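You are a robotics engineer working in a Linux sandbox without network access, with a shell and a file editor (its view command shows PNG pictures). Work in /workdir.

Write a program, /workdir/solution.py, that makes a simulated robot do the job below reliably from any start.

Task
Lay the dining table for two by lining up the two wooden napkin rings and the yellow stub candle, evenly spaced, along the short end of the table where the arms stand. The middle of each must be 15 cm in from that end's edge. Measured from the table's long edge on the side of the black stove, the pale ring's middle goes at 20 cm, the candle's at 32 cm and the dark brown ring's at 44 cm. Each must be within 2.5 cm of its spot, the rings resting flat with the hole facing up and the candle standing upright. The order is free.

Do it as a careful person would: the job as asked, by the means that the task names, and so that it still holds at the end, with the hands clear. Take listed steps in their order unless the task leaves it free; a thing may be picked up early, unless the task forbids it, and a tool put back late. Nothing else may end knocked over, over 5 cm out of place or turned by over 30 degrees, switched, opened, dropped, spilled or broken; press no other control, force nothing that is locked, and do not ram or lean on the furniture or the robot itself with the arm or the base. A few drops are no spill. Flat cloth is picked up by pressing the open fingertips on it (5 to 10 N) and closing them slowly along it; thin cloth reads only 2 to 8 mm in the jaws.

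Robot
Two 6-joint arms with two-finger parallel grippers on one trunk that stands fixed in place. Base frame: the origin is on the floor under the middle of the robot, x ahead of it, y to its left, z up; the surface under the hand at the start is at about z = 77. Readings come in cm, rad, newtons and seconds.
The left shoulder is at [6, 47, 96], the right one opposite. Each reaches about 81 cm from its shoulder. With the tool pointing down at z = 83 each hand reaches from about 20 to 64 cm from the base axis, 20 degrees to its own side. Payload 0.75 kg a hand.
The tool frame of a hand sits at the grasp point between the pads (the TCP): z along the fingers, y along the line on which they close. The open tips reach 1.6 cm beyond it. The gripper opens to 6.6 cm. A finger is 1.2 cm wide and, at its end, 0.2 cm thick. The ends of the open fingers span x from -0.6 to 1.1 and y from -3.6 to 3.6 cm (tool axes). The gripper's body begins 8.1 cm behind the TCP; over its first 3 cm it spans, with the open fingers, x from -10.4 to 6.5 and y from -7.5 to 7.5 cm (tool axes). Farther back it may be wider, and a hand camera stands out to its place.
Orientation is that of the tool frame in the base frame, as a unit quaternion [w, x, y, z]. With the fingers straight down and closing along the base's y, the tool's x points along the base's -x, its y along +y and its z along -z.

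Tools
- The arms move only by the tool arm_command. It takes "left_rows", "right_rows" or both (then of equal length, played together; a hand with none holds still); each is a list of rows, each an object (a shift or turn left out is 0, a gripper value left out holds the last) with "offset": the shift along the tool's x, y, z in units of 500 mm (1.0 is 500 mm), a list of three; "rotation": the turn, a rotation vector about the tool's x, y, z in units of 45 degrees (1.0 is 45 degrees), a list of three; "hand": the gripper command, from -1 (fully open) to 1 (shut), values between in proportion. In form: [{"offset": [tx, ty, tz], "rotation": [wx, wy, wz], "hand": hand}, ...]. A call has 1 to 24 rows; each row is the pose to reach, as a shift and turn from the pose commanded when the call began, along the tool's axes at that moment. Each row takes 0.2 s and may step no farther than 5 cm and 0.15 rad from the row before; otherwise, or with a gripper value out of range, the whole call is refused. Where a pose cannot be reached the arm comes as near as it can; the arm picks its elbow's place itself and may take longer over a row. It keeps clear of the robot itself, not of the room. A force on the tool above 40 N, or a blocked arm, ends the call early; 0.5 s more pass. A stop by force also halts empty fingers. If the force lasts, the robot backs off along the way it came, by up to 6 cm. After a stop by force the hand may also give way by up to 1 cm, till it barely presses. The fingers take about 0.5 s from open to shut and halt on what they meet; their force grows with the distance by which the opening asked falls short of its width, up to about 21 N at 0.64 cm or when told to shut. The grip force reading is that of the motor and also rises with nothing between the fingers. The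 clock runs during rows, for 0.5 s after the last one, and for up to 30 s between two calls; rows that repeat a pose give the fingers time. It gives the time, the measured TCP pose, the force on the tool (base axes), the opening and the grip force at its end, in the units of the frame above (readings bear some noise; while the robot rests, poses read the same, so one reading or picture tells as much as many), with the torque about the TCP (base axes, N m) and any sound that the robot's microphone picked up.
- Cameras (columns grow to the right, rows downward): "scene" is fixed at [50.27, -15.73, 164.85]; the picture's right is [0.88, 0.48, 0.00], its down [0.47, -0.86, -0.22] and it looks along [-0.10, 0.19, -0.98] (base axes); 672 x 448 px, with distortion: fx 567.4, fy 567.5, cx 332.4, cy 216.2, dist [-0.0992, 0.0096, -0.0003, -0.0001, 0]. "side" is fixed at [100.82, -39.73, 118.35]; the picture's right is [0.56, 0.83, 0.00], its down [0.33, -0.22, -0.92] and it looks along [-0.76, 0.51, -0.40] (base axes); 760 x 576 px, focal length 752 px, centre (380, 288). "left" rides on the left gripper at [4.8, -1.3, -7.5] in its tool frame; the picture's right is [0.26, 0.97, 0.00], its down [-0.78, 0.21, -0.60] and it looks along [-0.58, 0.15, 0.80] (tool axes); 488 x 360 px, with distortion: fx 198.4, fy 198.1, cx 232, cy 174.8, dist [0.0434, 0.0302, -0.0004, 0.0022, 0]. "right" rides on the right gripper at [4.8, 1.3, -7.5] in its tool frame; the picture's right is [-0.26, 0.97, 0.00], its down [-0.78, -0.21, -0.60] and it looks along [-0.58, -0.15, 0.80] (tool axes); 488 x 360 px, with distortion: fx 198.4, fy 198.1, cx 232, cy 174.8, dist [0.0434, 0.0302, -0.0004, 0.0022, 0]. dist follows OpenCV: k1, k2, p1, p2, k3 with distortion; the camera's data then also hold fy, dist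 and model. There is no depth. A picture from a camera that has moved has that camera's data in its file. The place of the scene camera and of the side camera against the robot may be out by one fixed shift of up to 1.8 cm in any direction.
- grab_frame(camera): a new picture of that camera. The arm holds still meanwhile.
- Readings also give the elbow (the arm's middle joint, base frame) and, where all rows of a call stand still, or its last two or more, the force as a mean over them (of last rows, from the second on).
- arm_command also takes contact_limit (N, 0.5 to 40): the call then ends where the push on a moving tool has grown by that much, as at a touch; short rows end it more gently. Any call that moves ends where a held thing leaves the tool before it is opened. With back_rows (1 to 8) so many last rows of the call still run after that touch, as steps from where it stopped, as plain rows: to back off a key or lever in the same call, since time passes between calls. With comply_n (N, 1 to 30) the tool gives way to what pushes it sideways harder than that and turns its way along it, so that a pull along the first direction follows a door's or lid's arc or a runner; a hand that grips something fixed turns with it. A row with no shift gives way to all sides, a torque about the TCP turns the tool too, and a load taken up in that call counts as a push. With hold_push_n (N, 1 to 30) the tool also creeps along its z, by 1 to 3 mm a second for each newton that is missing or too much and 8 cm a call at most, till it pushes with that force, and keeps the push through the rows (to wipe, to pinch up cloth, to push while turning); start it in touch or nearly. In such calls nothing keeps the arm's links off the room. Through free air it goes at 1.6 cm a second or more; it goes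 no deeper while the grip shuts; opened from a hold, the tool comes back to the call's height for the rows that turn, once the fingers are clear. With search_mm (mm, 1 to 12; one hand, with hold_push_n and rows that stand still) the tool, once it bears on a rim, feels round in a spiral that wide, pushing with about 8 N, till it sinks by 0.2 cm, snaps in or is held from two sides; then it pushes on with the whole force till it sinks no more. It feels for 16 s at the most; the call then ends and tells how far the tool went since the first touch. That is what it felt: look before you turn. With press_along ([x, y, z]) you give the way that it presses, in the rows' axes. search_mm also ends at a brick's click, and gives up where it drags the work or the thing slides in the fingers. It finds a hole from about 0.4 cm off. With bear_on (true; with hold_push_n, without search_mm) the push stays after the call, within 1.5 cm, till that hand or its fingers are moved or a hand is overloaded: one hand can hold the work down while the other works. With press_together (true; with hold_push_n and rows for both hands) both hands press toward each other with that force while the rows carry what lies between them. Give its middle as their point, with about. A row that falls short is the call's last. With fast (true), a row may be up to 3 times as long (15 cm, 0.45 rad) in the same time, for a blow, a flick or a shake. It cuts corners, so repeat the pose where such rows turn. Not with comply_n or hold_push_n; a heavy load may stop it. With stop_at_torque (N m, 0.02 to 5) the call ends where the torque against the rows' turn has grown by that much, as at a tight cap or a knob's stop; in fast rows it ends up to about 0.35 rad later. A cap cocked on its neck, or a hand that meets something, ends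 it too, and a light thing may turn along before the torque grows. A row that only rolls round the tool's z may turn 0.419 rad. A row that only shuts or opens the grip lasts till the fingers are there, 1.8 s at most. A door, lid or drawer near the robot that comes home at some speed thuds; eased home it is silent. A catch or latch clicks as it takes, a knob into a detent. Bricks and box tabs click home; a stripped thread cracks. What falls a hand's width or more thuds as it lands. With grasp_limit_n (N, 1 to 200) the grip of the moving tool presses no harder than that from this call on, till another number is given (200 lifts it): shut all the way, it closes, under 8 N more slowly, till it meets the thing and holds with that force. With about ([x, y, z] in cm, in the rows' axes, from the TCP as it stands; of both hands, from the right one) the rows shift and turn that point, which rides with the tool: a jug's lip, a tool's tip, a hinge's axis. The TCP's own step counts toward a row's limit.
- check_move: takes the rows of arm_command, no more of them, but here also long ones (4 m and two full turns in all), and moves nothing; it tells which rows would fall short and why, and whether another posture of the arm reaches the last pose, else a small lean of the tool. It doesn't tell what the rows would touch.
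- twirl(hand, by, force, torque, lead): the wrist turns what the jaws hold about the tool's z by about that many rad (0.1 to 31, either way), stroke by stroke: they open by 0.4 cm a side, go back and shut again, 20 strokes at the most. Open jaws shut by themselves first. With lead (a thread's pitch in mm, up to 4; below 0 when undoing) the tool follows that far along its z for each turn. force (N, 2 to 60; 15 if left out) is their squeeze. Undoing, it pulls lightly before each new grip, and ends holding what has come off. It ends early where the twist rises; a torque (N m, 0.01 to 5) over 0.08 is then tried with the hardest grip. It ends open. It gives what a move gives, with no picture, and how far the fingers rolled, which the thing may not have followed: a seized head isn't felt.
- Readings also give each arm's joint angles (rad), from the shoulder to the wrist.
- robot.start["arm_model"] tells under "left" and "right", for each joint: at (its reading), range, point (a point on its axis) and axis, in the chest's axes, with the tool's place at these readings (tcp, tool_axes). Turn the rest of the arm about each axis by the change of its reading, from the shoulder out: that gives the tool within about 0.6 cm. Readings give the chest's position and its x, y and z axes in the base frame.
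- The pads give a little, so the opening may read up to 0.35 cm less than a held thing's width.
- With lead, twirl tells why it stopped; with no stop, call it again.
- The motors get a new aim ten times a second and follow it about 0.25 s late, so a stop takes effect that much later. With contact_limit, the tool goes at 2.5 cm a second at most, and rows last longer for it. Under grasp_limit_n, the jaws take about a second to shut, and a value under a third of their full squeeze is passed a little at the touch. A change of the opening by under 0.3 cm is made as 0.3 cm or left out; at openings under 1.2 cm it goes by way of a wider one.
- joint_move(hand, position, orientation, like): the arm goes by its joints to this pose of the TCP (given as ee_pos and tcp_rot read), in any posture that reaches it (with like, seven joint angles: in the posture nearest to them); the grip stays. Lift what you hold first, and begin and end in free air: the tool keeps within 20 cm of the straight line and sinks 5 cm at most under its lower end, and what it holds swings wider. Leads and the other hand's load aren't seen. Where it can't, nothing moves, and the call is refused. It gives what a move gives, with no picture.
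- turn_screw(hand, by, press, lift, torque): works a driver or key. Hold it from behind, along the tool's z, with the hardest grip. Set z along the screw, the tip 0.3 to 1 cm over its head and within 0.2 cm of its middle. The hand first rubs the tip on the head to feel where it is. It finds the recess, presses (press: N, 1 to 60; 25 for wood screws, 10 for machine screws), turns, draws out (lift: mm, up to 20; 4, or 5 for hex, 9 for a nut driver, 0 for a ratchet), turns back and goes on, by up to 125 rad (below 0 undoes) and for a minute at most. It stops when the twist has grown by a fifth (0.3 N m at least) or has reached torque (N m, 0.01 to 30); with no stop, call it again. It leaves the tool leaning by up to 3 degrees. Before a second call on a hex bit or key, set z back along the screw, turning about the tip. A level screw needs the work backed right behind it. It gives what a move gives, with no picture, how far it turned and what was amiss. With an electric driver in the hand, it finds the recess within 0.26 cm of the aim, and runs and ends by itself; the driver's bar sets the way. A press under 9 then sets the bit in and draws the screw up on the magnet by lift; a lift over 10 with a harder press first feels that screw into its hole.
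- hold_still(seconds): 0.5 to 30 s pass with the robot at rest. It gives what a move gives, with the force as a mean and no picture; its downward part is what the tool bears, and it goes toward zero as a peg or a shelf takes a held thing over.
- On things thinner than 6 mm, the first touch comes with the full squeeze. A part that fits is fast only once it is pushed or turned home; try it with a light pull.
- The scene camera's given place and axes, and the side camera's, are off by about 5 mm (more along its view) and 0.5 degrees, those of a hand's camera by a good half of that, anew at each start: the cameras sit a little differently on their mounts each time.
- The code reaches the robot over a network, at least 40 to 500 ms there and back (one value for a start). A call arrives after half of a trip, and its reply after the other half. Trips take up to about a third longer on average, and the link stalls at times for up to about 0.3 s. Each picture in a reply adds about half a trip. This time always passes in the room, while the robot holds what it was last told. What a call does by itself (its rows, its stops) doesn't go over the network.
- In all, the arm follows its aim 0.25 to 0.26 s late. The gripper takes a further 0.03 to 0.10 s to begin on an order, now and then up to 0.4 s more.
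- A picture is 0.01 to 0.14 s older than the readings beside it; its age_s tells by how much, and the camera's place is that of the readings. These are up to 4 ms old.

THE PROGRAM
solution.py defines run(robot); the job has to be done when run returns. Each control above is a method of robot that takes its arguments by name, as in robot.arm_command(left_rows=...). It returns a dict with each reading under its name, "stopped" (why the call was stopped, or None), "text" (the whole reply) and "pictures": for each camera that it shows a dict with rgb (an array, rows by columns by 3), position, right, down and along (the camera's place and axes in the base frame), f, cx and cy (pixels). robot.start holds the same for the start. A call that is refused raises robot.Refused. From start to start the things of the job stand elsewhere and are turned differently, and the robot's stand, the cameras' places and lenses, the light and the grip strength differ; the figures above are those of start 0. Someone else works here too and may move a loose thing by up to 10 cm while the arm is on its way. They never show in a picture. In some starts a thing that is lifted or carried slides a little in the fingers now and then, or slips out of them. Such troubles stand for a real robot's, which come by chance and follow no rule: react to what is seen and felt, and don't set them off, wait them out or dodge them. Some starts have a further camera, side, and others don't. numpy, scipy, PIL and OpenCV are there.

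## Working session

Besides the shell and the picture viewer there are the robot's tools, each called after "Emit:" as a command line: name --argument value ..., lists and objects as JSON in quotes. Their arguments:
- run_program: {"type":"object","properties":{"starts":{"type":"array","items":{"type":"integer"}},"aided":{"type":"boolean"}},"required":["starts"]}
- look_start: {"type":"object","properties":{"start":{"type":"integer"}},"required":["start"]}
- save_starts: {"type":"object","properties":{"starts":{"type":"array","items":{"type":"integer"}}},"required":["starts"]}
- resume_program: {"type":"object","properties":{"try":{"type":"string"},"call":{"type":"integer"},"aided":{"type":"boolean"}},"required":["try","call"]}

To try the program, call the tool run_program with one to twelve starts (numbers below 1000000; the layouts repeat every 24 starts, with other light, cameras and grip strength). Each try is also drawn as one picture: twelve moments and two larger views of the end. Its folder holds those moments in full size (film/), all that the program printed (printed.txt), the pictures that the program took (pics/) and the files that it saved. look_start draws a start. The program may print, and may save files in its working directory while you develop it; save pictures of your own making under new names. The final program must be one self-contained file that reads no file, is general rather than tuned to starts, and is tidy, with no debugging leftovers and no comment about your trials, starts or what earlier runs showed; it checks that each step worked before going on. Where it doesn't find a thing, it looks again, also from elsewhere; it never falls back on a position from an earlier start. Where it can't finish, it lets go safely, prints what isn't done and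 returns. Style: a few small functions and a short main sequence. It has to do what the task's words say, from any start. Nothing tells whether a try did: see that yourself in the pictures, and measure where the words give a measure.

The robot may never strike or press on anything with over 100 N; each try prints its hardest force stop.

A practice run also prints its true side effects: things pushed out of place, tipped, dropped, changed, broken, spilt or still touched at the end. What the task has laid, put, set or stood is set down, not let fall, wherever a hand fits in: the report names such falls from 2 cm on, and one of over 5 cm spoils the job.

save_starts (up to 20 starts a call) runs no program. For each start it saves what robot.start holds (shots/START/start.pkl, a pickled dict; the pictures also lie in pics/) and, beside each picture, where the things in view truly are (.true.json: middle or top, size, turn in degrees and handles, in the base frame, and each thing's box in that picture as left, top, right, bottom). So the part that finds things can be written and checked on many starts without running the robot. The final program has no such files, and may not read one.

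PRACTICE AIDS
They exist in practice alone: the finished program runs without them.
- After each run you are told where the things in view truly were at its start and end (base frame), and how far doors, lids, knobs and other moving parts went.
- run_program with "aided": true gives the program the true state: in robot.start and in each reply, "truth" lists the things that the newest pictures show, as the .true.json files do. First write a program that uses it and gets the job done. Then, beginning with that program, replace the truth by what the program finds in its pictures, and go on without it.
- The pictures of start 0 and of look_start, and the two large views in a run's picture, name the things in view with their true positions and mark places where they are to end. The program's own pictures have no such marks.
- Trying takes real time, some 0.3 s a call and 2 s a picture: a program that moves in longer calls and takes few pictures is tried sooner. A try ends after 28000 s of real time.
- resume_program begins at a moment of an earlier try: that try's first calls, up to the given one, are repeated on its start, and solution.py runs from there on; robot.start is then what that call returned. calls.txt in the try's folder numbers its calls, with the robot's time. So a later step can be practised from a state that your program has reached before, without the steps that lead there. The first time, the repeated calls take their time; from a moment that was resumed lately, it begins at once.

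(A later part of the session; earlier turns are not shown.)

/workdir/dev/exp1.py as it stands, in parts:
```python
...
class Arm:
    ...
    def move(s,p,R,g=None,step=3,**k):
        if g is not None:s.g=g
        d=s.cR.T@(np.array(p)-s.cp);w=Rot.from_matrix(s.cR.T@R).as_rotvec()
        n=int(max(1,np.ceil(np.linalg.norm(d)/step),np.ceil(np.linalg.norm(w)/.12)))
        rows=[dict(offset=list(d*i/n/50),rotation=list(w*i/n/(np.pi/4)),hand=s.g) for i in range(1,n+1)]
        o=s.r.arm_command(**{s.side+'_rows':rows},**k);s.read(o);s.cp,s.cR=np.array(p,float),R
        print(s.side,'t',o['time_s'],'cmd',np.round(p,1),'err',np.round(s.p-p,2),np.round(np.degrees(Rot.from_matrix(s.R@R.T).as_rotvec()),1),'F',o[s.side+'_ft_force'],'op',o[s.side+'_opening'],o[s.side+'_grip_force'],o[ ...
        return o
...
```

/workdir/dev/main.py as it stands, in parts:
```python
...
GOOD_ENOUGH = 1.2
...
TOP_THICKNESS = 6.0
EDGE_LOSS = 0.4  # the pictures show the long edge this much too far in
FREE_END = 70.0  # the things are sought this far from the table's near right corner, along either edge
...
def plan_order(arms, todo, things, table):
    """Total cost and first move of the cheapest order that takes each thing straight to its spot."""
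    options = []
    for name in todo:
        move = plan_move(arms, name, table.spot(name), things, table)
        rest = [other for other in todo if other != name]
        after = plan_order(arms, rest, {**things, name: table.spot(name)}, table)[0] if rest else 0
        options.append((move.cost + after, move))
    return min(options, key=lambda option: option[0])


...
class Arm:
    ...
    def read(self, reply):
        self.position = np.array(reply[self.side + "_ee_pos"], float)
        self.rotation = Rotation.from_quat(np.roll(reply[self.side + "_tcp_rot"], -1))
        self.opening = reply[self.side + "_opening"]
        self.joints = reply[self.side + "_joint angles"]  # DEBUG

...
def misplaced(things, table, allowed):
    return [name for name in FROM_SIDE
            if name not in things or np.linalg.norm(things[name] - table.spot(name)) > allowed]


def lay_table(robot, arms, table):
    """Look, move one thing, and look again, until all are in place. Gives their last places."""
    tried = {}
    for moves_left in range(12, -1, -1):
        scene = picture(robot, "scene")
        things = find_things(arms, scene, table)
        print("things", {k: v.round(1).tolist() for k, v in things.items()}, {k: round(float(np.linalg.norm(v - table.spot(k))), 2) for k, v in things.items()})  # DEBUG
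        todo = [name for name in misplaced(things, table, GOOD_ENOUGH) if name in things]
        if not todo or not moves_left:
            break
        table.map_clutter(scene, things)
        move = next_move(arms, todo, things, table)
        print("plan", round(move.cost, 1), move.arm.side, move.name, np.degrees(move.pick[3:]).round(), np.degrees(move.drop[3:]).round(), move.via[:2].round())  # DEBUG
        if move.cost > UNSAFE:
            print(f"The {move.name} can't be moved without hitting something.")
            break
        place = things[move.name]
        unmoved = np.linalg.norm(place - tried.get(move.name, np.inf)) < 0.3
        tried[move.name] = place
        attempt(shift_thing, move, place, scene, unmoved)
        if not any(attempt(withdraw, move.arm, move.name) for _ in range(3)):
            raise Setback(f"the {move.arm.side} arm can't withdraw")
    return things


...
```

```bash
cd /workdir/dev; cp main_v5.py main.py; python3 - <<'E'
s=open('main.py').read()
def rep(a,b):
    global s
    assert s.count(a)==1,a
    s=s.replace(a,b)
rep("EDGE_LOSS = 0.4  # the pictures show the long edge this much too far in","EDGE_LOSS = 0.4  # from where the wood's colour ends to the long edge")
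rep("        options.append((move.cost + after, move))","        options.append((move.cost + 0.99 * after, move))  # other things equal, hard moves come last")
open('main.py','w').write(s)
E
python3 p3.py > /tmp/a.txt & python3 p3.py 1 > /tmp/b.txt & wait; cat /tmp/a.txt; echo; cat /tmp/b.txt
grep -v "# DEBUG" main.py > /tmp/final.py; python3 -m pyflakes /tmp/final.py 2>&1 | head; awk 'length>112' /tmp/final.py; wc -l /tmp/final.py
```

```text
26 | Rd c1 t30/30 | Rp c2 t40/40 | Lc c19 t55/55 sl3.3 
 0 | Rp c0 t20/20 | Rd c1 t35/35 | Lc c2 t40/40 
 1 | Lc c0 t25/25 | Rp c2 t35/35 | Rd c1 t35/35 | Rc c0 t10/10 
 3 | Rd c1 t30/30 | Rp c3 t40/40 | Lc c4 t30/30 sl4.0 
 4 | Rp c4 t35/35 | Lc c0 t20/20 | Ld c13 t45/45 sl2.1 
 5 | Rp c0 t10/10 | Rd c1 t35/35 | Lc c1 t40/40 
 6 | Rp c2 t40/40 | Ld c0 t15/15 | Lc c1 t35/35 
 7 | Rp c1 t25/25 | Rd c1 t35/35 | Lc c2 t20/20 
 8 | Rp c1 t30/30 | Lc c6 t55/55 sl4.0 | Ld c2 t45/45 
 9 | Rp c0 t15/15 | Rd c1 t35/35 | Lc c1 t30/30 
10 | Rp c2 t35/35 | Rd c1 t35/35 | Lc c1 t30/30 
11 | Rp c0 t15/15 | Rd c1 t35/35 | Lc c1 t20/20 
12 | Rp c0 t10/10 | Lc c1 t30/30 sl4.0 | Rd c4 t25/25 
13 | Rp c1 t30/30 | Lc c1 t30/30 | Ld c1 t30/30 
14 | Rp c2 t35/35 | Rd c1 t35/35 | Lc c0 t20/20 
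15 | Rp c1 t30/30 | Rd c1 t30/30 | Lc c20 t50/50 sl2.3 
16 | Rp c0 t15/15 | Rc c1 t30/30 | Rd c4 t25/25 
17 | Rp c0 t15/15 | Lc c30 t55/55 sl2.3 soda2.2 | Rd c1 t30/30 
18 | Rp c0 t10/10 | Rd c1 t25/25 | Rc c1 t35/35 
19 | Rp c3 t40/40 | Rd c1 t35/35 | Lc c1 t35/35 
20 | Rp c0 t15/15 | Rd c1 t35/35 | Lc c8 t25/25 
21 | Rp c0 t15/15 | Rd c1 t40/40 | Lc c1 t40/40 
22 | Rp c0 t10/10 | Rd c1 t30/30 | Rc c2 t40/40 
23 | Rp c1 t25/25 | Rd c1 t35/35 | Lc c1 t35/35 

26 | Rd c1 t30/30 | Rp c2 t40/40 | Lc c127 t55/55 sl3.0 soda0.2 
 0 | Rp c0 t20/20 | Rd c1 t35/35 | Lc c13 t50/50 sl3.1 
 1 | Lc c0 t25/25 | Rp c2 t35/35 | Rd c1 t35/35 | Rc c0 t10/10 
 3 | Rd c1 t30/30 | Rp c3 t40/40 | Lc c2 t30/30 sl4.0 
 4 | Lc c0 t10/10 | Rp c9 t30/30 | Ld c10 t35/35 sl2.8 | Rc c0 t15/15 
 5 | Rp c0 t10/10 | Rd c1 t35/35 | Lc c1 t40/40 
 6 | Lp c13 t45/45 sl2.4 | Ld c0 t15/15 | Lc c1 t35/35 
 7 | Rp c1 t25/25 | Rd c1 t35/35 | Lc c1 t25/25 
 8 | Rp c5 t45/45 | Lc c6 t55/55 sl4.0 | Ld c2 t45/45 
 9 | Rp c0 t15/15 | Rd c20 t50/50 sl1.0 | Lc c1 t30/30 
10 | Rp c0 t20/20 | Rd c1 t35/35 | Lc c1 t30/30 
11 | Rp c0 t15/15 | Ld c6 t45/45 sl2.8 | Lc c1 t20/20 
12 | Rp c0 t10/10 | Rd c0 t25/25 | Lc c1 t35/35 
13 | Rp c1 t30/30 | Ld c1 t30/30 | Lc c2 t45/45 
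14 | Rp c4 t35/35 | Rd c1 t35/35 | Lc c0 t20/20 
15 | Rp c1 t30/30 | Rd c1 t30/30 | Rc c5 t45/45 sl3.0 
16 | Rp c0 t10/10 | Rc c1 t30/30 | Rd c4 t25/25 
17 | Rp c0 t15/15 | Rc c8 t50/50 sl3.2 | Rd c1 t30/30 
18 | Rp c0 t10/10 | Rd c0 t25/25 | Lc c2 t40/40 
19 | Rp c2 t40/40 | Rd c1 t40/40 | Lc c1 t35/35 
20 | Rp c0 t10/10 | Rd c1 t35/35 | Lc c8 t25/25 
21 | Rp c0 t15/15 | Rd c547 t55/55 sl-1.9 UNSAFE [70. -6.]
22 | Rp c0 t10/10 | Rd c1 t30/30 | Rc c2 t40/40 
23 | Rp c0 t25/25 | Rd c1 t40/40 | Lc c1 t35/35 
python3.13: No module named pyflakes
    return np.concatenate([np.linspace(a, b, int(steps(b - a)) + 2)[1:] for a, b in zip(waypoints, waypoints[1:])])
757 /tmp/final.py
```

```bash
cd /workdir/dev; cp main_v5.py main.py; python3 - <<'E'
s=open('main.py').read()
def rep(a,b):
    global s
    assert s.count(a)==1,a
    s=s.replace(a,b)
rep("EDGE_LOSS = 0.4  # the pictures show the long edge this much too far in","EDGE_LOSS = 0.4  # from where the wood's colour ends to the long edge")
rep("""    return np.concatenate([np.linspace(a, b, int(steps(b - a)) + 2)[1:] for a, b in zip(waypoints, waypoints[1:])])
""","""    legs = zip(waypoints, waypoints[1:])
    return np.concatenate([np.linspace(a, b, int(steps(b - a)) + 2)[1:] for a, b in legs])
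""")
rep("    tried = {}\n","    tried, left_alone = {}, set()\n")
rep("""        todo = [name for name in misplaced(things, table, GOOD_ENOUGH) if name in things]
""","""        todo = [name for name in misplaced(things, table, GOOD_ENOUGH) if name in set(things) - left_alone]
""")
rep("""            print(f"The {move.name} can't be moved without hitting something.")
            break
""","""            print(f"The {move.name} is out of reach or too close to something else.")
            left_alone.add(move.name)
            continue
""")
open('main.py','w').write(s)
E
cp main.py main_v6.py
grep -v "# DEBUG" main.py > /workdir/solution.py
cd /workdir; python3 - <<'E'
import ast,re,collections
src=open('solution.py').read(); t=ast.parse(src)
names=collections.Counter(re.findall(r'[A-Za-z_]\w*',src))
for n in ast.walk(t):
    if isinstance(n,(ast.FunctionDef,ast.ClassDef)) and names[n.name]<2: print('unused',n.name)
    if isinstance(n,ast.Name) and isinstance(n.ctx,ast.Store) and names[n.id]<2: print('unused var',n.id)
    if isinstance(n,ast.Attribute) and isinstance(n.ctx,ast.Store) and names[n.attr]<2: print('unused attr',n.attr)
    if isinstance(n,(ast.Import,ast.ImportFrom)):
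        for a in n.names:
            if names[(a.asname or a.name)]<2: print('unused import',a.name)
print(max(map(len,src.splitlines())), 'open(' in src, 'truth' in src)
E
sed -n 470,760p solution.py
```

```text
unused run
111 False False
            break
        aside = table.place(inset, from_side)
        move = plan_move(arms, name, aside, things, table)
        cost = move.cost + AWKWARD / 2
        if cost < total:
            cost += plan_order(arms, todo, {**things, name: aside}, table)[0]
        if cost < total:
            total, first = cost, move
    return first


# ---------------------------------------------------------------- the arms

class Arm:
    def __init__(self, robot, side):
        self.robot, self.side = robot, side
        model = robot.start["arm_model"][side]
        joints = np.array([model["point"][k] for k in (1, 3, 5)] + [model["tcp"]])
        self.shoulder = joints[0] + robot.start["chest position"]
        self.links = np.linalg.norm(np.diff(joints, axis=0), axis=1)
        self.shift, self.turn = np.zeros(3), Rotation.identity()  # from pose as read to true pose
        self.grip = OPEN
        self.read(robot.start)
        self.aim = self.position, self.rotation
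        self.pose = self.true_pose()
        home = np.array([9.0, 0.42 * self.shoulder[1]])
        self.rest = np.r_[home, TABLE_Z + 28, self.bearing(home), 0]

    def read(self, reply):
        self.position = np.array(reply[self.side + "_ee_pos"], float)
        self.rotation = Rotation.from_quat(np.roll(reply[self.side + "_tcp_rot"], -1))
        self.opening = reply[self.side + "_opening"]

    def true_pose(self):
        _, across, along = (self.turn * self.rotation).as_matrix().T
        yaw = np.arctan2(-across[0], across[1])
        tilt = np.arctan2(along[:2] @ [np.cos(yaw), np.sin(yaw)], -along[2])
        return np.r_[self.position + self.shift, yaw, tilt]

    def bearing(self, place):
        return np.arctan2(place[1] - self.shoulder[1], place[0] - self.shoulder[0])

    def body(self, poses):
        """Balls that cover gripper and forearm, their radii, the reach to spare, the wrist's bend."""
        upper, fore, hand = self.links
        axes = tool_axes(poses)
        wrist = poses[..., :3] - hand * axes[..., 2]
        line = wrist - self.shoulder - self.shift
        length = np.linalg.norm(line, axis=-1, keepdims=True)
        line = line / length
        up = ([0, 0, 1] - line[..., 2:] * line) / np.sqrt(1 - line[..., 2:] ** 2)
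        along = np.clip((length ** 2 + fore ** 2 - upper ** 2) / (2 * length), -fore, fore)
        across = np.sqrt(fore ** 2 - along ** 2)
        forearm, under = along * line - across * up, -(across * line + along * up) / fore
        bend = np.degrees(np.arcsin(np.clip((under * axes[..., 2]).sum(axis=-1), -1, 1)))
        shares = np.linspace(0, 1, 9)[:, None]
        balls = np.concatenate([poses[..., None, :3] + GRIPPER[:, :3] @ np.swapaxes(axes, -1, -2),
                                wrist[..., None, :] - shares * forearm[..., None, :]], axis=-2)
        radii = np.r_[GRIPPER[:, 3], np.full(len(shares), 3.3)]
        elbow_room = (wrist - forearm - self.shoulder - self.shift)[..., 2] - LOWEST_ELBOW
        return balls, radii, np.minimum(upper + fore - length[..., 0], elbow_room), bend

    def command(self, aims):
        """One call of the robot, through poses in the frame of the readings."""
        back = self.aim[1].inv()
        rows = [{"offset": (back.apply(position - self.aim[0]) / 50).tolist(),
                 "rotation": ((back * rotation).as_rotvec() / (np.pi / 4)).tolist(),
                 "hand": self.grip} for position, rotation in aims]
        try:
            reply = self.robot.arm_command(**{self.side + "_rows": rows})
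        except self.robot.Refused as refusal:
            raise Setback(f"a move was refused: {refusal}") from refusal
        self.read(reply)
        self.aim = aims[-1]
        if reply["stopped"] or "out of reach" in reply["text"]:
            self.aim, self.pose = (self.position, self.rotation), self.true_pose()
            if reply["stopped"]:
                raise Setback(f"the {self.side} arm was stopped: {reply['stopped']}")
            raise OutOfReach(f"the {self.side} arm does not reach far enough")

    def steer(self, targets, step=3.5):
        """Run through poses in the frame of the readings, in rows no longer than step."""
        aims = []
        for (start, facing), (end, rotation) in zip([self.aim] + targets, targets):
            swing = (rotation * facing.inv()).as_rotvec()
            count = int(max(np.linalg.norm(end - start) / step, np.linalg.norm(swing) / 0.11)) + 1
            aims += [(start + share * (end - start), Rotation.from_rotvec(share * swing) * facing)
                     for share in np.arange(1, count + 1) / count]
        for first in range(0, len(aims), 24):
            self.command(aims[first:first + 24])

    def go(self, *waypoints, step=3.5, lead=(0, 0, 0)):
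        """Move the true tool pose along straight lines; lead is added to make up for friction."""
        poses = in_steps((self.pose, *waypoints), lambda way: abs(way[3]) / 0.5)
        self.steer([(pose[:3] - self.shift + lead, self.turn.inv() * Rotation.from_matrix(tool_axes(pose)))
                    for pose in poses], step)
        self.pose = waypoints[-1]

    def settle(self, pose, within=0.35):
        """Go to a pose and push the command on until the readings agree with it."""
        lead = np.zeros(3)
        for _ in range(3):
            with contextlib.suppress(OutOfReach):
                self.go(pose, step=1.0, lead=lead)
            miss = (pose - self.true_pose())[:3]
            if np.linalg.norm(miss) < within:
                break
            if np.linalg.norm(miss) > 2:
                raise Setback(f"the {self.side} hand can't get to its grip")
            lead = np.clip(lead + 0.9 * miss, -1.3, 1.3)

    def glide(self, *waypoints):
        """Rise to the first pose and move slowly through the others, truly keeping their height."""
        self.go(raised(waypoints[0], SAG), step=1.0)
        sag = np.clip(self.pose[2] - self.true_pose()[2], 1.0, 3.0)
        poses = in_steps(waypoints, lambda way: np.linalg.norm(way * [1, 1, 1, 6, 6]) / 0.7)
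        elbow_heights = self.body(np.r_[[waypoints[0]], poses])[0][:, -1, 2]
        reach = np.linalg.norm(poses[:, :2] - self.shoulder[:2], axis=-1)
        poses[:, 2] += 0.85 * sag * (reach / reach[0]) ** 2 * (np.diff(elbow_heights) > 0)
        self.go(*poses)

    def set_down(self, pose):
        """Go down to a pose, or until the table takes the held thing; ease the push and open."""
        lead = np.clip((pose - self.true_pose())[:3], -0.8, 0.8) * [0.7, 0.7, 0]
        for height in (0.4, -0.5, -1.2):
            self.go(raised(pose, height), step=0.8, lead=lead)
            above = self.true_pose()[2] - pose[2]
            if above < 0.1 or above - height > 1.5:
                break
        self.steer([(self.position, self.rotation)])
        self.set_grip(OPEN)

    def holds(self):
        return self.grip == SHUT and 3.2 < self.opening < 5.3

    def set_grip(self, grip):
        self.grip = grip
        self.command([self.aim] * 2)

    def park(self):
        """Go back over the stand, out of the scene camera's way."""
        self.go(self.rest)

    def calibrate(self, pic, scene):
        """Learn the true pose from a picture just taken. Gives the picture placed by it, or None."""
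        lever = pic["position"] - self.position
        guess = moved(pic, self.shift + self.turn.apply(lever) - lever, self.turn)
        true = register(guess, scene)
        if true is not None:
            self.turn = Rotation.from_matrix(camera_axes(true) @ camera_axes(pic).T)
            self.shift = true["position"] - self.turn.apply(lever) - self.position
        return true or guess, true is not None

    def look(self, scene):
        return self.calibrate(picture(self.robot, self.side), scene)


def picture(robot, camera):
    return robot.grab_frame(camera=camera)["pictures"][camera]


# ---------------------------------------------------------------- the job

def look_from(arm, place, tilt, scene):
    """A picture from high over a place by the table's near end, or None if it can't be placed."""
    arm.go(np.r_[place, TABLE_Z + 28, arm.bearing(place) / 3, tilt])
    pic, placed = arm.look(scene)
    arm.park()
    return pic if placed else None


def find_table(right, scene):
    pictures = [scene]
    for place in ((33, -22), (38, -30), (30, -12)):
        pictures += filter(None, [look_from(right, place, 0.3, scene)])
        corner = find_corner(pictures)
        if corner:
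            return Table(*corner)
    raise Setback("the table's edges were not found")


def find_things(arms, scene, table):
    """The things' places by the scene picture; the hands look for those that it does not show."""
    things = things_in(scene, table)
    for arm, place, tilt in ((arms[0], (35, 5), 0.5), (arms[1], (35, -15), 0.3), (arms[1], (46, 2), 0.5)):
        pic = look_from(arm, place, tilt, scene) if len(things) < len(FROM_SIDE) else None
        if pic is not None:
            things = {**things_in(pic, table), **things}
    return things


def pick_up(move, place, scene, insist):
    """Take the thing, aiming anew by each look on the way down. Gives the grip pose."""
    arm, name, pose = move.arm, move.name, move.pick
    for share in (0.6, 1.0):  # part of the way out the camera sees more of the table
        arm.go(arm.rest + share * (approach(pose)[0] - arm.rest))
        arm.look(scene)
    for distance in (HOVER, HOVER / 2):
        arm.go(backed(pose, distance), step=2.0)
        found = refind(arm.look(scene)[0], name, place)
        if found is not None:
            pose = grip_pose(name, found, *pose[3:])
        elif not insist:
            raise Setback(f"the {name} is no longer where it was seen")
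    arm.settle(pose)
    arm.set_grip(SHUT)
    check_hold(move)
    return pose


def check_hold(move):
    if not move.arm.holds():
        raise Setback(f"the {move.name} is not in the fingers")


def put_down(move, pick, scene):
    """Carry the thing low over the table, so that it can't fall far, and stand it on its place."""
    move.arm.glide(*(raised(pose, LIFT) for pose in (pick, move.via, move.drop)))
    check_hold(move)
    move.arm.look(scene)
    move.arm.set_down(move.drop)


def attempt(step, *arguments):
    """Whether a step ran to its end."""
    try:
        step(*arguments)
    except Setback as trouble:
        print(trouble)
        return False
    return True


def withdraw(arm, name):
    """Set down what the hand may still hold, and take the open hand up and away."""
    if arm.holds():
        attempt(arm.set_down, np.r_[arm.pose[:2], grip_pose(name, arm.pose[:2], *arm.pose[3:])[2:]])
    if arm.grip == SHUT:
        arm.set_grip(OPEN)
    if arm.pose[2] < TABLE_Z + 12:
        arm.go(*retreat(arm.pose), step=2.0)
    arm.park()


def shift_thing(move, place, scene, insist):
    put_down(move, pick_up(move, place, scene, insist), scene)


def misplaced(things, table, allowed):
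    return [name for name in FROM_SIDE
            if name not in things or np.linalg.norm(things[name] - table.spot(name)) > allowed]


def lay_table(robot, arms, table):
    """Look, move one thing, and look again, until all are in place. Gives their last places."""
    tried, left_alone = {}, set()
    for moves_left in range(12, -1, -1):
        scene = picture(robot, "scene")
        things = find_things(arms, scene, table)
        todo = [name for name in misplaced(things, table, GOOD_ENOUGH) if name in set(things) - left_alone]
        if not todo or not moves_left:
            break
        table.map_clutter(scene, things)
        move = next_move(arms, todo, things, table)
        if move.cost > UNSAFE:
            print(f"The {move.name} is out of reach or too close to something else.")
            left_alone.add(move.name)
            continue
        place = things[move.name]
        unmoved = np.linalg.norm(place - tried.get(move.name, np.inf)) < 0.3
        tried[move.name] = place
        attempt(shift_thing, move, place, scene, unmoved)
        if not any(attempt(withdraw, move.arm, move.name) for _ in range(3)):
            raise Setback(f"the {move.arm.side} arm can't withdraw")
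    return things


def run(robot):
    arms = [Arm(robot, "left"), Arm(robot, "right")]
    try:
        for arm in arms:
            arm.calibrate(robot.start["pictures"][arm.side], robot.start["pictures"]["scene"])
            arm.park()
        table = find_table(arms[1], picture(robot, "scene"))
        things = lay_table(robot, arms, table)
    except Setback as trouble:
        print(f"Not done: the things are not all lined up, as {trouble}.")
        return
    for name in misplaced(things, table, TOLERANCE):
        print(f"Not done: the {name} is", "off its spot." if name in things else "not found upright.")
```

```bash
cd /workdir/dev; python3 - <<'E'
s=open('main.py').read()
a='"""Learn the true pose from a picture just taken. Gives the picture placed by it, or None."""'
assert a in s
s=s.replace(a,'"""Learn the true pose from a picture just taken. Gives it truly placed, and whether it matched."""')
open('main.py','w').write(s)
E
cp main.py main_v6.py; grep -v "# DEBUG" main.py > /workdir/solution.py; cd /workdir; python3 -c "import solution; print('ok')"; rm -rf __pycache__
```

```text
ok
```

Emit:
run_program --starts '[1104,1105,1106,1107,1108,1109,1110,1111,1112,1113,1114,1115]'

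```text
start 1104: the program ran to its end; ended at 143 s after 98 calls; force stops 0; side effects: none; picture: runs/019_start1104/film.png
truly, at the start (base frame, cm): napkin ring middle [51.6, -5.4, 78.4], turned 119.0 degrees; dining table top [105.0, 18.0, 77.0], turned 90.0 degrees; stub candle middle [60.8, 11.0, 79.7], turned 0.0 degrees; napkin ring middle [62.6, -10.4, 78.4], turned 167.0 degrees; gas button middle [46.0, 36.0, 107.7], slid to -0.0 (shut 0.0, open 0.4); gas cylinder middle [46.0, 33.0, 90.7], turned 0.0 degrees; soda maker middle [46.0, 38.5, 92.0], turned -180.0 degrees; soda maker seal middle [46.0, 43.3, 102.1], slid to 0.0 (shut 0.0, open 2.2); soda flask middle [62.0, 36.0, 87.0], turned 90.0 degrees
truly, at the end (base frame, cm): napkin ring middle [48.2, -20.3, 78.4], turned 113.0 degrees; dining table top [105.0, 18.0, 77.0], turned 90.0 degrees; stub candle middle [47.4, -7.8, 79.7], turned -5.0 degrees; napkin ring middle [47.5, 3.8, 78.4], turned -170.0 degrees; gas button middle [46.0, 36.0, 107.7], slid to -0.0 (shut 0.0, open 0.4); soda maker middle [46.0, 38.5, 92.0], turned -180.0 degrees; gas cylinder middle [46.0, 33.0, 90.7], turned 0.0 degrees; soda maker seal middle [46.0, 43.3, 102.1], slid to 0.0 (shut 0.0, open 2.2)
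truly, parts that move: gas button slides from 0 (shut) to 4 (open) mm: -0 at the start, -0 to -0 on the way, -0 at the end; soda maker seal slides from 0 (shut) to 22 (open) mm: 0 at the start, 0 to 0 on the way, 0 at the end; churn lid turns from 0 (shut) to 100 (open) degrees: -0 at the start, -0 to -0 on the way, -0 at the end
the candle is no longer where it was seen
the candle is no longer where it was seen

start 1105: the program ran to its end; ended at 189 s after 94 calls; force stops 0; side effects: none; picture: runs/019_start1105/film.png
truly, at the start (base frame, cm): napkin ring middle [55.1, -0.5, 78.4], turned 111.0 degrees; dining table top [100.0, 23.0, 77.0], turned 90.0 degrees; stub candle middle [44.2, 8.8, 79.7], turned -14.0 degrees; napkin ring middle [61.8, -9.5, 78.4], turned 30.0 degrees; gas button middle [41.0, 41.0, 107.7], slid to -0.0 (shut 0.0, open 0.4); gas cylinder middle [41.0, 38.0, 90.7], turned 0.0 degrees; soda maker middle [41.0, 43.5, 92.0], turned -180.0 degrees; soda maker seal middle [41.0, 48.3, 102.1], slid to 0.0 (shut 0.0, open 2.2); soda flask middle [57.0, 41.0, 87.0], turned 90.0 degrees
truly, at the end (base frame, cm): napkin ring middle [43.0, -14.4, 78.4], turned 158.0 degrees; stub candle middle [42.7, -3.1, 79.7], turned -18.0 degrees; napkin ring middle [43.4, 8.8, 78.4], turned 52.0 degrees; gas button middle [41.0, 41.0, 107.7], slid to -0.0 (shut 0.0, open 0.4); gas cylinder middle [41.0, 38.0, 90.7], turned 0.0 degrees; soda maker middle [41.0, 43.5, 92.0], turned -180.0 degrees; soda maker seal middle [41.0, 48.3, 102.1], slid to 0.0 (shut 0.0, open 2.2)
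truly, parts that move: gas button slides from 0 (shut) to 4 (open) mm: -0 at the start, -0 to -0 on the way, -0 at the end; soda maker seal slides from 0 (shut) to 22 (open) mm: 0 at the start, 0 to 0 on the way, 0 at the end

start 1106: the program ran to its end; ended at 134 s after 75 calls; force stops 0; side effects: none; picture: runs/019_start1106/film.png
truly, at the start (base frame, cm): napkin ring middle [56.4, 0.1, 78.4], turned 107.0 degrees; dining table top [100.0, 18.0, 77.0], turned 90.0 degrees; stub candle middle [63.7, 16.9, 79.7], turned 61.0 degrees; napkin ring middle [59.3, -8.7, 78.4], turned -15.0 degrees; gas cylinder middle [41.0, 33.0, 90.7], turned 0.0 degrees; soda maker middle [41.0, 38.5, 92.0], turned -180.0 degrees; gas button middle [41.0, 36.0, 107.7], slid to -0.0 (shut 0.0, open 0.4); soda maker seal middle [41.0, 43.3, 102.1], slid to 0.0 (shut 0.0, open 2.2); soda flask middle [57.0, 36.0, 87.0], turned 90.0 degrees
truly, at the end (base frame, cm): napkin ring middle [42.8, -19.1, 78.4], turned 47.0 degrees; dining table top [100.0, 18.0, 77.0], turned 90.0 degrees; stub candle middle [43.3, -8.3, 79.7], turned 23.0 degrees; napkin ring middle [43.5, 4.3, 78.4], turned 1.0 degrees; gas button middle [41.0, 36.0, 107.7], slid to -0.0 (shut 0.0, open 0.4); soda maker middle [41.0, 38.5, 92.0], turned -180.0 degrees; gas cylinder middle [41.0, 33.0, 90.7], turned 0.0 degrees; soda maker seal middle [41.0, 43.3, 102.1], slid to 0.0 (shut 0.0, open 2.2)
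truly, parts that move: gas button slides from 0 (shut) to 4 (open) mm: -0 at the start, -0 to -0 on the way, -0 at the end; soda maker seal slides from 0 (shut) to 22 (open) mm: 0 at the start, 0 to 0 on the way, 0 at the end; churn lid turns from 0 (shut) to 100 (open) degrees: -0 at the start, -0 to -0 on the way, -0 at the end

start 1107: the program ran to its end; ended at 146 s after 87 calls; force stops 0; side effects: none; picture: runs/019_start1107/film.png
truly, at the start (base frame, cm): napkin ring middle [55.2, 0.5, 78.4], turned 138.0 degrees; dining table top [100.0, 18.0, 77.0], turned 90.0 degrees; stub candle middle [43.8, 12.3, 79.7], turned 48.0 degrees; napkin ring middle [59.3, -9.0, 78.4], turned 35.0 degrees; gas cylinder middle [41.0, 33.0, 90.7], turned 0.0 degrees; gas button middle [41.0, 36.0, 107.7], slid to -0.0 (shut 0.0, open 0.4); soda maker middle [41.0, 38.5, 92.0], turned -180.0 degrees; soda maker seal middle [41.0, 43.3, 102.1], slid to 0.0 (shut 0.0, open 2.2); soda flask middle [57.0, 36.0, 87.0], turned 90.0 degrees
truly, at the end (base frame, cm): napkin ring middle [42.6, -19.9, 78.4], turned 128.0 degrees; stub candle middle [43.5, -8.5, 79.7], turned 13.0 degrees; napkin ring middle [42.2, 3.3, 78.4], turned 61.0 degrees; gas button middle [41.0, 36.0, 107.7], slid to -0.0 (shut 0.0, open 0.4); soda maker middle [41.0, 38.5, 92.0], turned -180.0 degrees; gas cylinder middle [41.0, 33.0, 90.7], turned 0.0 degrees; soda maker seal middle [41.0, 43.3, 102.1], slid to 0.0 (shut 0.0, open 2.2)
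truly, parts that move: gas button slides from 0 (shut) to 4 (open) mm: -0 at the start, -0 to -0 on the way, -0 at the end; soda maker seal slides from 0 (shut) to 22 (open) mm: 0 at the start, 0 to 0 on the way, 0 at the end
the pale ring is no longer where it was seen

start 1108: the program ran to its end; ended at 114 s after 74 calls; force stops 0; side effects: none; picture: runs/019_start1108/film.png
truly, at the start (base frame, cm): napkin ring middle [49.5, 2.7, 78.4], turned 94.0 degrees; dining table top [100.0, 23.0, 77.0], turned 90.0 degrees; stub candle middle [45.4, 9.1, 79.7], turned -11.0 degrees; napkin ring middle [56.3, -5.1, 78.4], turned -15.0 degrees; gas button middle [41.0, 41.0, 107.7], slid to -0.0 (shut 0.0, open 0.4); gas cylinder middle [41.0, 38.0, 90.7], turned 0.0 degrees; soda maker middle [41.0, 43.5, 92.0], turned -180.0 degrees
truly, at the end (base frame, cm): napkin ring middle [43.3, -15.2, 78.4], turned 108.0 degrees; dining table top [100.0, 23.0, 77.0], turned 90.0 degrees; stub candle middle [43.0, -2.9, 79.7], turned -21.0 degrees; napkin ring middle [42.6, 8.4, 78.4], turned 44.0 degrees; gas button middle [41.0, 41.0, 107.7], slid to -0.0 (shut 0.0, open 0.4); gas cylinder middle [41.0, 38.0, 90.7], turned 0.0 degrees; soda maker middle [41.0, 43.5, 92.0], turned -180.0 degrees
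truly, parts that move: gas button slides from 0 (shut) to 4 (open) mm: -0 at the start, -0 to -0 on the way, -0 at the end; soda maker seal slides from 0 (shut) to 22 (open) mm: 0 at the start, 0 to 0 on the way, 0 at the end

start 1109: the program ran to its end; ended at 108 s after 73 calls; force stops 0; side effects: none; picture: runs/019_start1109/film.png
truly, at the start (base frame, cm): napkin ring middle [43.2, -3.2, 78.4], turned 114.0 degrees; dining table top [100.0, 23.0, 77.0], turned 90.0 degrees; stub candle middle [60.2, 4.5, 79.7], turned 35.0 degrees; napkin ring middle [54.9, -5.7, 78.4], turned 53.0 degrees; gas cylinder middle [41.0, 38.0, 90.7], turned 0.0 degrees; soda maker middle [41.0, 43.5, 92.0], turned -180.0 degrees; gas button middle [41.0, 41.0, 107.7], slid to -0.0 (shut 0.0, open 0.4); soda maker seal middle [41.0, 48.3, 102.1], slid to 0.0 (shut 0.0, open 2.2); soda flask middle [57.0, 41.0, 87.0], turned 90.0 degrees
truly, at the end (base frame, cm): napkin ring middle [43.8, -14.6, 78.4], turned 108.0 degrees; stub candle middle [43.3, -3.2, 79.7], turned 48.0 degrees; napkin ring middle [43.4, 9.3, 78.4], turned 86.0 degrees; gas button middle [41.0, 41.0, 107.7], slid to -0.0 (shut 0.0, open 0.4); gas cylinder middle [41.0, 38.0, 90.7], turned 0.0 degrees; soda maker middle [41.0, 43.5, 92.0], turned -180.0 degrees; soda maker seal middle [41.0, 48.3, 102.1], slid to 0.0 (shut 0.0, open 2.2)
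truly, parts that move: gas button slides from 0 (shut) to 4 (open) mm: -0 at the start, -0 to -0 on the way, -0 at the end; soda maker seal slides from 0 (shut) to 22 (open) mm: 0 at the start, 0 to 0 on the way, 0 at the end

start 1110: the program ran to its end; ended at 145 s after 85 calls; force stops 0; side effects: none; picture: runs/019_start1110/film.png
truly, at the start (base frame, cm): napkin ring middle [42.6, 10.1, 78.4], turned 176.0 degrees; dining table top [100.0, 23.0, 77.0], turned 90.0 degrees; stub candle middle [54.7, 18.6, 79.7], turned 161.0 degrees; napkin ring middle [50.4, 6.3, 78.4], turned -65.0 degrees; gas button middle [41.0, 41.0, 107.7], slid to -0.0 (shut 0.0, open 0.4); soda maker middle [41.0, 43.5, 92.0], turned -180.0 degrees; gas cylinder middle [41.0, 38.0, 90.7], turned 0.0 degrees; soda flask middle [57.0, 41.0, 87.0], turned 90.0 degrees
truly, at the end (base frame, cm): napkin ring middle [43.3, -14.1, 78.4], turned 158.0 degrees; stub candle middle [42.7, -3.2, 79.7], turned 96.0 degrees; napkin ring middle [43.4, 8.6, 78.4], turned -73.0 degrees; gas button middle [41.0, 41.0, 107.7], slid to -0.0 (shut 0.0, open 0.4); gas cylinder middle [41.0, 38.0, 90.7], turned 0.0 degrees; soda maker middle [41.0, 43.5, 92.0], turned -180.0 degrees
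truly, parts that move: gas button slides from 0 (shut) to 4 (open) mm: -0 at the start, -0 to -0 on the way, -0 at the end; soda maker seal slides from 0 (shut) to 22 (open) mm: 0 at the start, 0 to 0 on the way, 0 at the end
the pale ring is no longer where it was seen

start 1111: the program ran to its end; ended at 119 s after 76 calls; force stops 0; side effects: none; picture: runs/019_start1111/film.png
truly, at the start (base frame, cm): napkin ring middle [42.5, 6.5, 78.4], turned -30.0 degrees; dining table top [100.0, 23.0, 77.0], turned 90.0 degrees; stub candle middle [47.6, 14.8, 79.7], turned 93.0 degrees; napkin ring middle [49.4, -6.1, 78.4], turned -8.0 degrees; gas cylinder middle [41.0, 38.0, 90.7], turned 0.0 degrees; soda maker middle [41.0, 43.5, 92.0], turned -180.0 degrees; soda flask middle [57.0, 41.0, 87.0], turned 90.0 degrees
truly, at the end (base frame, cm): napkin ring middle [42.8, -15.1, 78.4], turned -88.0 degrees; stub candle middle [42.4, -3.6, 79.7], turned 8.0 degrees; napkin ring middle [43.1, 8.5, 78.4], turned 28.0 degrees; gas cylinder middle [41.0, 38.0, 90.7], turned 0.0 degrees; soda maker middle [41.0, 43.5, 92.0], turned -180.0 degrees; soda maker seal middle [41.0, 48.3, 102.1], slid to 0.0 (shut 0.0, open 2.2)
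truly, parts that move: gas button slides from 0 (shut) to 4 (open) mm: -0 at the start, -0 to -0 on the way, -0 at the end; soda maker seal slides from 0 (shut) to 22 (open) mm: 0 at the start, 0 to 0 on the way, 0 at the end

start 1112: the program ran to its end; ended at 163 s after 88 calls; force stops 0; side effects: none; picture: runs/019_start1112/film.png
truly, at the start (base frame, cm): napkin ring middle [45.1, 4.7, 78.4], turned -55.0 degrees; dining table top [100.0, 18.0, 77.0], turned 90.0 degrees; stub candle middle [61.0, 16.4, 79.7], turned -52.0 degrees; napkin ring middle [58.4, 1.6, 78.4], turned -114.0 degrees; gas cylinder middle [41.0, 33.0, 90.7], turned 0.0 degrees; soda maker middle [41.0, 38.5, 92.0], turned -180.0 degrees; gas button middle [41.0, 36.0, 107.7], slid to -0.0 (shut 0.0, open 0.4); soda maker seal middle [41.0, 43.3, 102.1], slid to 0.0 (shut 0.0, open 2.2); soda flask middle [57.0, 36.0, 87.0], turned 90.0 degrees; cream jug middle [71.3, 42.0, 82.3], turned 110.0 degrees
truly, at the end (base frame, cm): napkin ring middle [43.3, -20.3, 78.4], turned -21.0 degrees; dining table top [100.0, 18.0, 77.0], turned 90.0 degrees; stub candle middle [43.0, -7.9, 79.7], turned -116.0 degrees; napkin ring middle [42.8, 4.2, 78.4], turned -91.0 degrees; gas button middle [41.0, 36.0, 107.7], slid to -0.0 (shut 0.0, open 0.4); soda maker middle [41.0, 38.5, 92.0], turned -180.0 degrees; gas cylinder middle [41.0, 33.0, 90.7], turned 0.0 degrees; soda maker seal middle [41.0, 43.3, 102.1], slid to 0.0 (shut 0.0, open 2.2)
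truly, parts that move: gas button slides from 0 (shut) to 4 (open) mm: -0 at the start, -0 to -0 on the way, -0 at the end; soda maker seal slides from 0 (shut) to 22 (open) mm: 0 at the start, 0 to 0 on the way, 0 at the end; churn lid turns from 0 (shut) to 100 (open) degrees: -0 at the start, -0 to -0 on the way, -0 at the end; churn crank turns from 0 (shut) to 360 (open) degrees: -0 at the start, -0 to -0 on the way, -0 at the end
the candle is no longer where it was seen

start 1113: the program ran to its end; ended at 141 s after 85 calls; force stops 0; side effects: none; picture: runs/019_start1113/film.png
truly, at the start (base frame, cm): napkin ring middle [39.9, 0.8, 78.4], turned -128.0 degrees; dining table top [100.0, 23.0, 77.0], turned 90.0 degrees; stub candle middle [48.9, 21.4, 79.7], turned -111.0 degrees; napkin ring middle [56.8, -3.6, 78.4], turned -82.0 degrees; gas button middle [41.0, 41.0, 107.7], slid to -0.0 (shut 0.0, open 0.4); soda maker middle [41.0, 43.5, 92.0], turned -180.0 degrees; gas cylinder middle [41.0, 38.0, 90.7], turned 0.0 degrees; soda maker seal middle [41.0, 48.3, 102.1], slid to 0.0 (shut 0.0, open 2.2); soda flask middle [57.0, 41.0, 87.0], turned 90.0 degrees
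truly, at the end (base frame, cm): napkin ring middle [43.6, -14.4, 78.4], turned -142.0 degrees; stub candle middle [42.9, -3.9, 79.7], turned -172.0 degrees; napkin ring middle [43.1, 8.7, 78.4], turned -66.0 degrees; gas button middle [41.0, 41.0, 107.7], slid to -0.0 (shut 0.0, open 0.4); gas cylinder middle [41.0, 38.0, 90.7], turned 0.0 degrees; soda maker middle [41.0, 43.5, 92.0], turned -180.0 degrees; soda maker seal middle [41.0, 48.3, 102.1], slid to 0.0 (shut 0.0, open 2.2)
truly, parts that move: gas button slides from 0 (shut) to 4 (open) mm: -0 at the start, -0 to -0 on the way, -0 at the end; soda maker seal slides from 0 (shut) to 22 (open) mm: 0 at the start, 0 to 0 on the way, 0 at the end
the pale ring is no longer where it was seen

start 1114: the program ran to its end; ended at 140 s after 96 calls; force stops 0; side effects: none; picture: runs/019_start1114/film.png
truly, at the start (base frame, cm): napkin ring middle [46.9, 6.0, 78.4], turned 122.0 degrees; dining table top [100.0, 23.0, 77.0], turned 90.0 degrees; stub candle middle [48.4, 21.9, 79.7], turned -101.0 degrees; napkin ring middle [56.7, -3.9, 78.4], turned -89.0 degrees; gas button middle [41.0, 41.0, 107.7], slid to -0.0 (shut 0.0, open 0.4); gas cylinder middle [41.0, 38.0, 90.7], turned 0.0 degrees; soda maker middle [41.0, 43.5, 92.0], turned -180.0 degrees
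truly, at the end (base frame, cm): napkin ring middle [43.1, -14.2, 78.4], turned 73.0 degrees; stub candle middle [42.8, -2.6, 79.7], turned -162.0 degrees; napkin ring middle [42.4, 9.0, 78.4], turned -88.0 degrees; gas button middle [41.0, 41.0, 107.7], slid to -0.0 (shut 0.0, open 0.4); gas cylinder middle [41.0, 38.0, 90.7], turned 0.0 degrees; soda maker middle [41.0, 43.5, 92.0], turned -180.0 degrees
truly, parts that move: gas button slides from 0 (shut) to 4 (open) mm: -0 at the start, -0 to -0 on the way, -0 at the end

start 1115: the program ran to its end; ended at 119 s after 77 calls; force stops 0; side effects: none; picture: runs/019_start1115/film.png
truly, at the start (base frame, cm): napkin ring middle [46.3, -3.5, 78.4], turned -48.0 degrees; dining table top [100.0, 23.0, 77.0], turned 90.0 degrees; stub candle middle [47.4, 18.9, 79.7], turned 10.0 degrees; napkin ring middle [55.2, -8.3, 78.4], turned -128.0 degrees; gas cylinder middle [41.0, 38.0, 90.7], turned 0.0 degrees; gas button middle [41.0, 41.0, 107.7], slid to -0.0 (shut 0.0, open 0.4); soda maker middle [41.0, 43.5, 92.0], turned -180.0 degrees; soda maker seal middle [41.0, 48.3, 102.1], slid to 0.0 (shut 0.0, open 2.2); soda flask middle [57.0, 41.0, 87.0], turned 90.0 degrees
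truly, at the end (base frame, cm): napkin ring middle [42.8, -14.7, 78.4], turned -52.0 degrees; stub candle middle [42.9, -3.3, 79.7], turned -30.0 degrees; napkin ring middle [42.4, 9.0, 78.4], turned -117.0 degrees; gas button middle [41.0, 41.0, 107.7], slid to -0.0 (shut 0.0, open 0.4); gas cylinder middle [41.0, 38.0, 90.7], turned 0.0 degrees; soda maker middle [41.0, 43.5, 92.0], turned -180.0 degrees; soda maker seal middle [41.0, 48.3, 102.1], slid to 0.0 (shut 0.0, open 2.2)
truly, parts that move: gas button slides from 0 (shut) to 4 (open) mm: -0 at the start, -0 to -0 on the way, -0 at the end; soda maker seal slides from 0 (shut) to 22 (open) mm: 0 at the start, 0 to 0 on the way, 0 at the end
```

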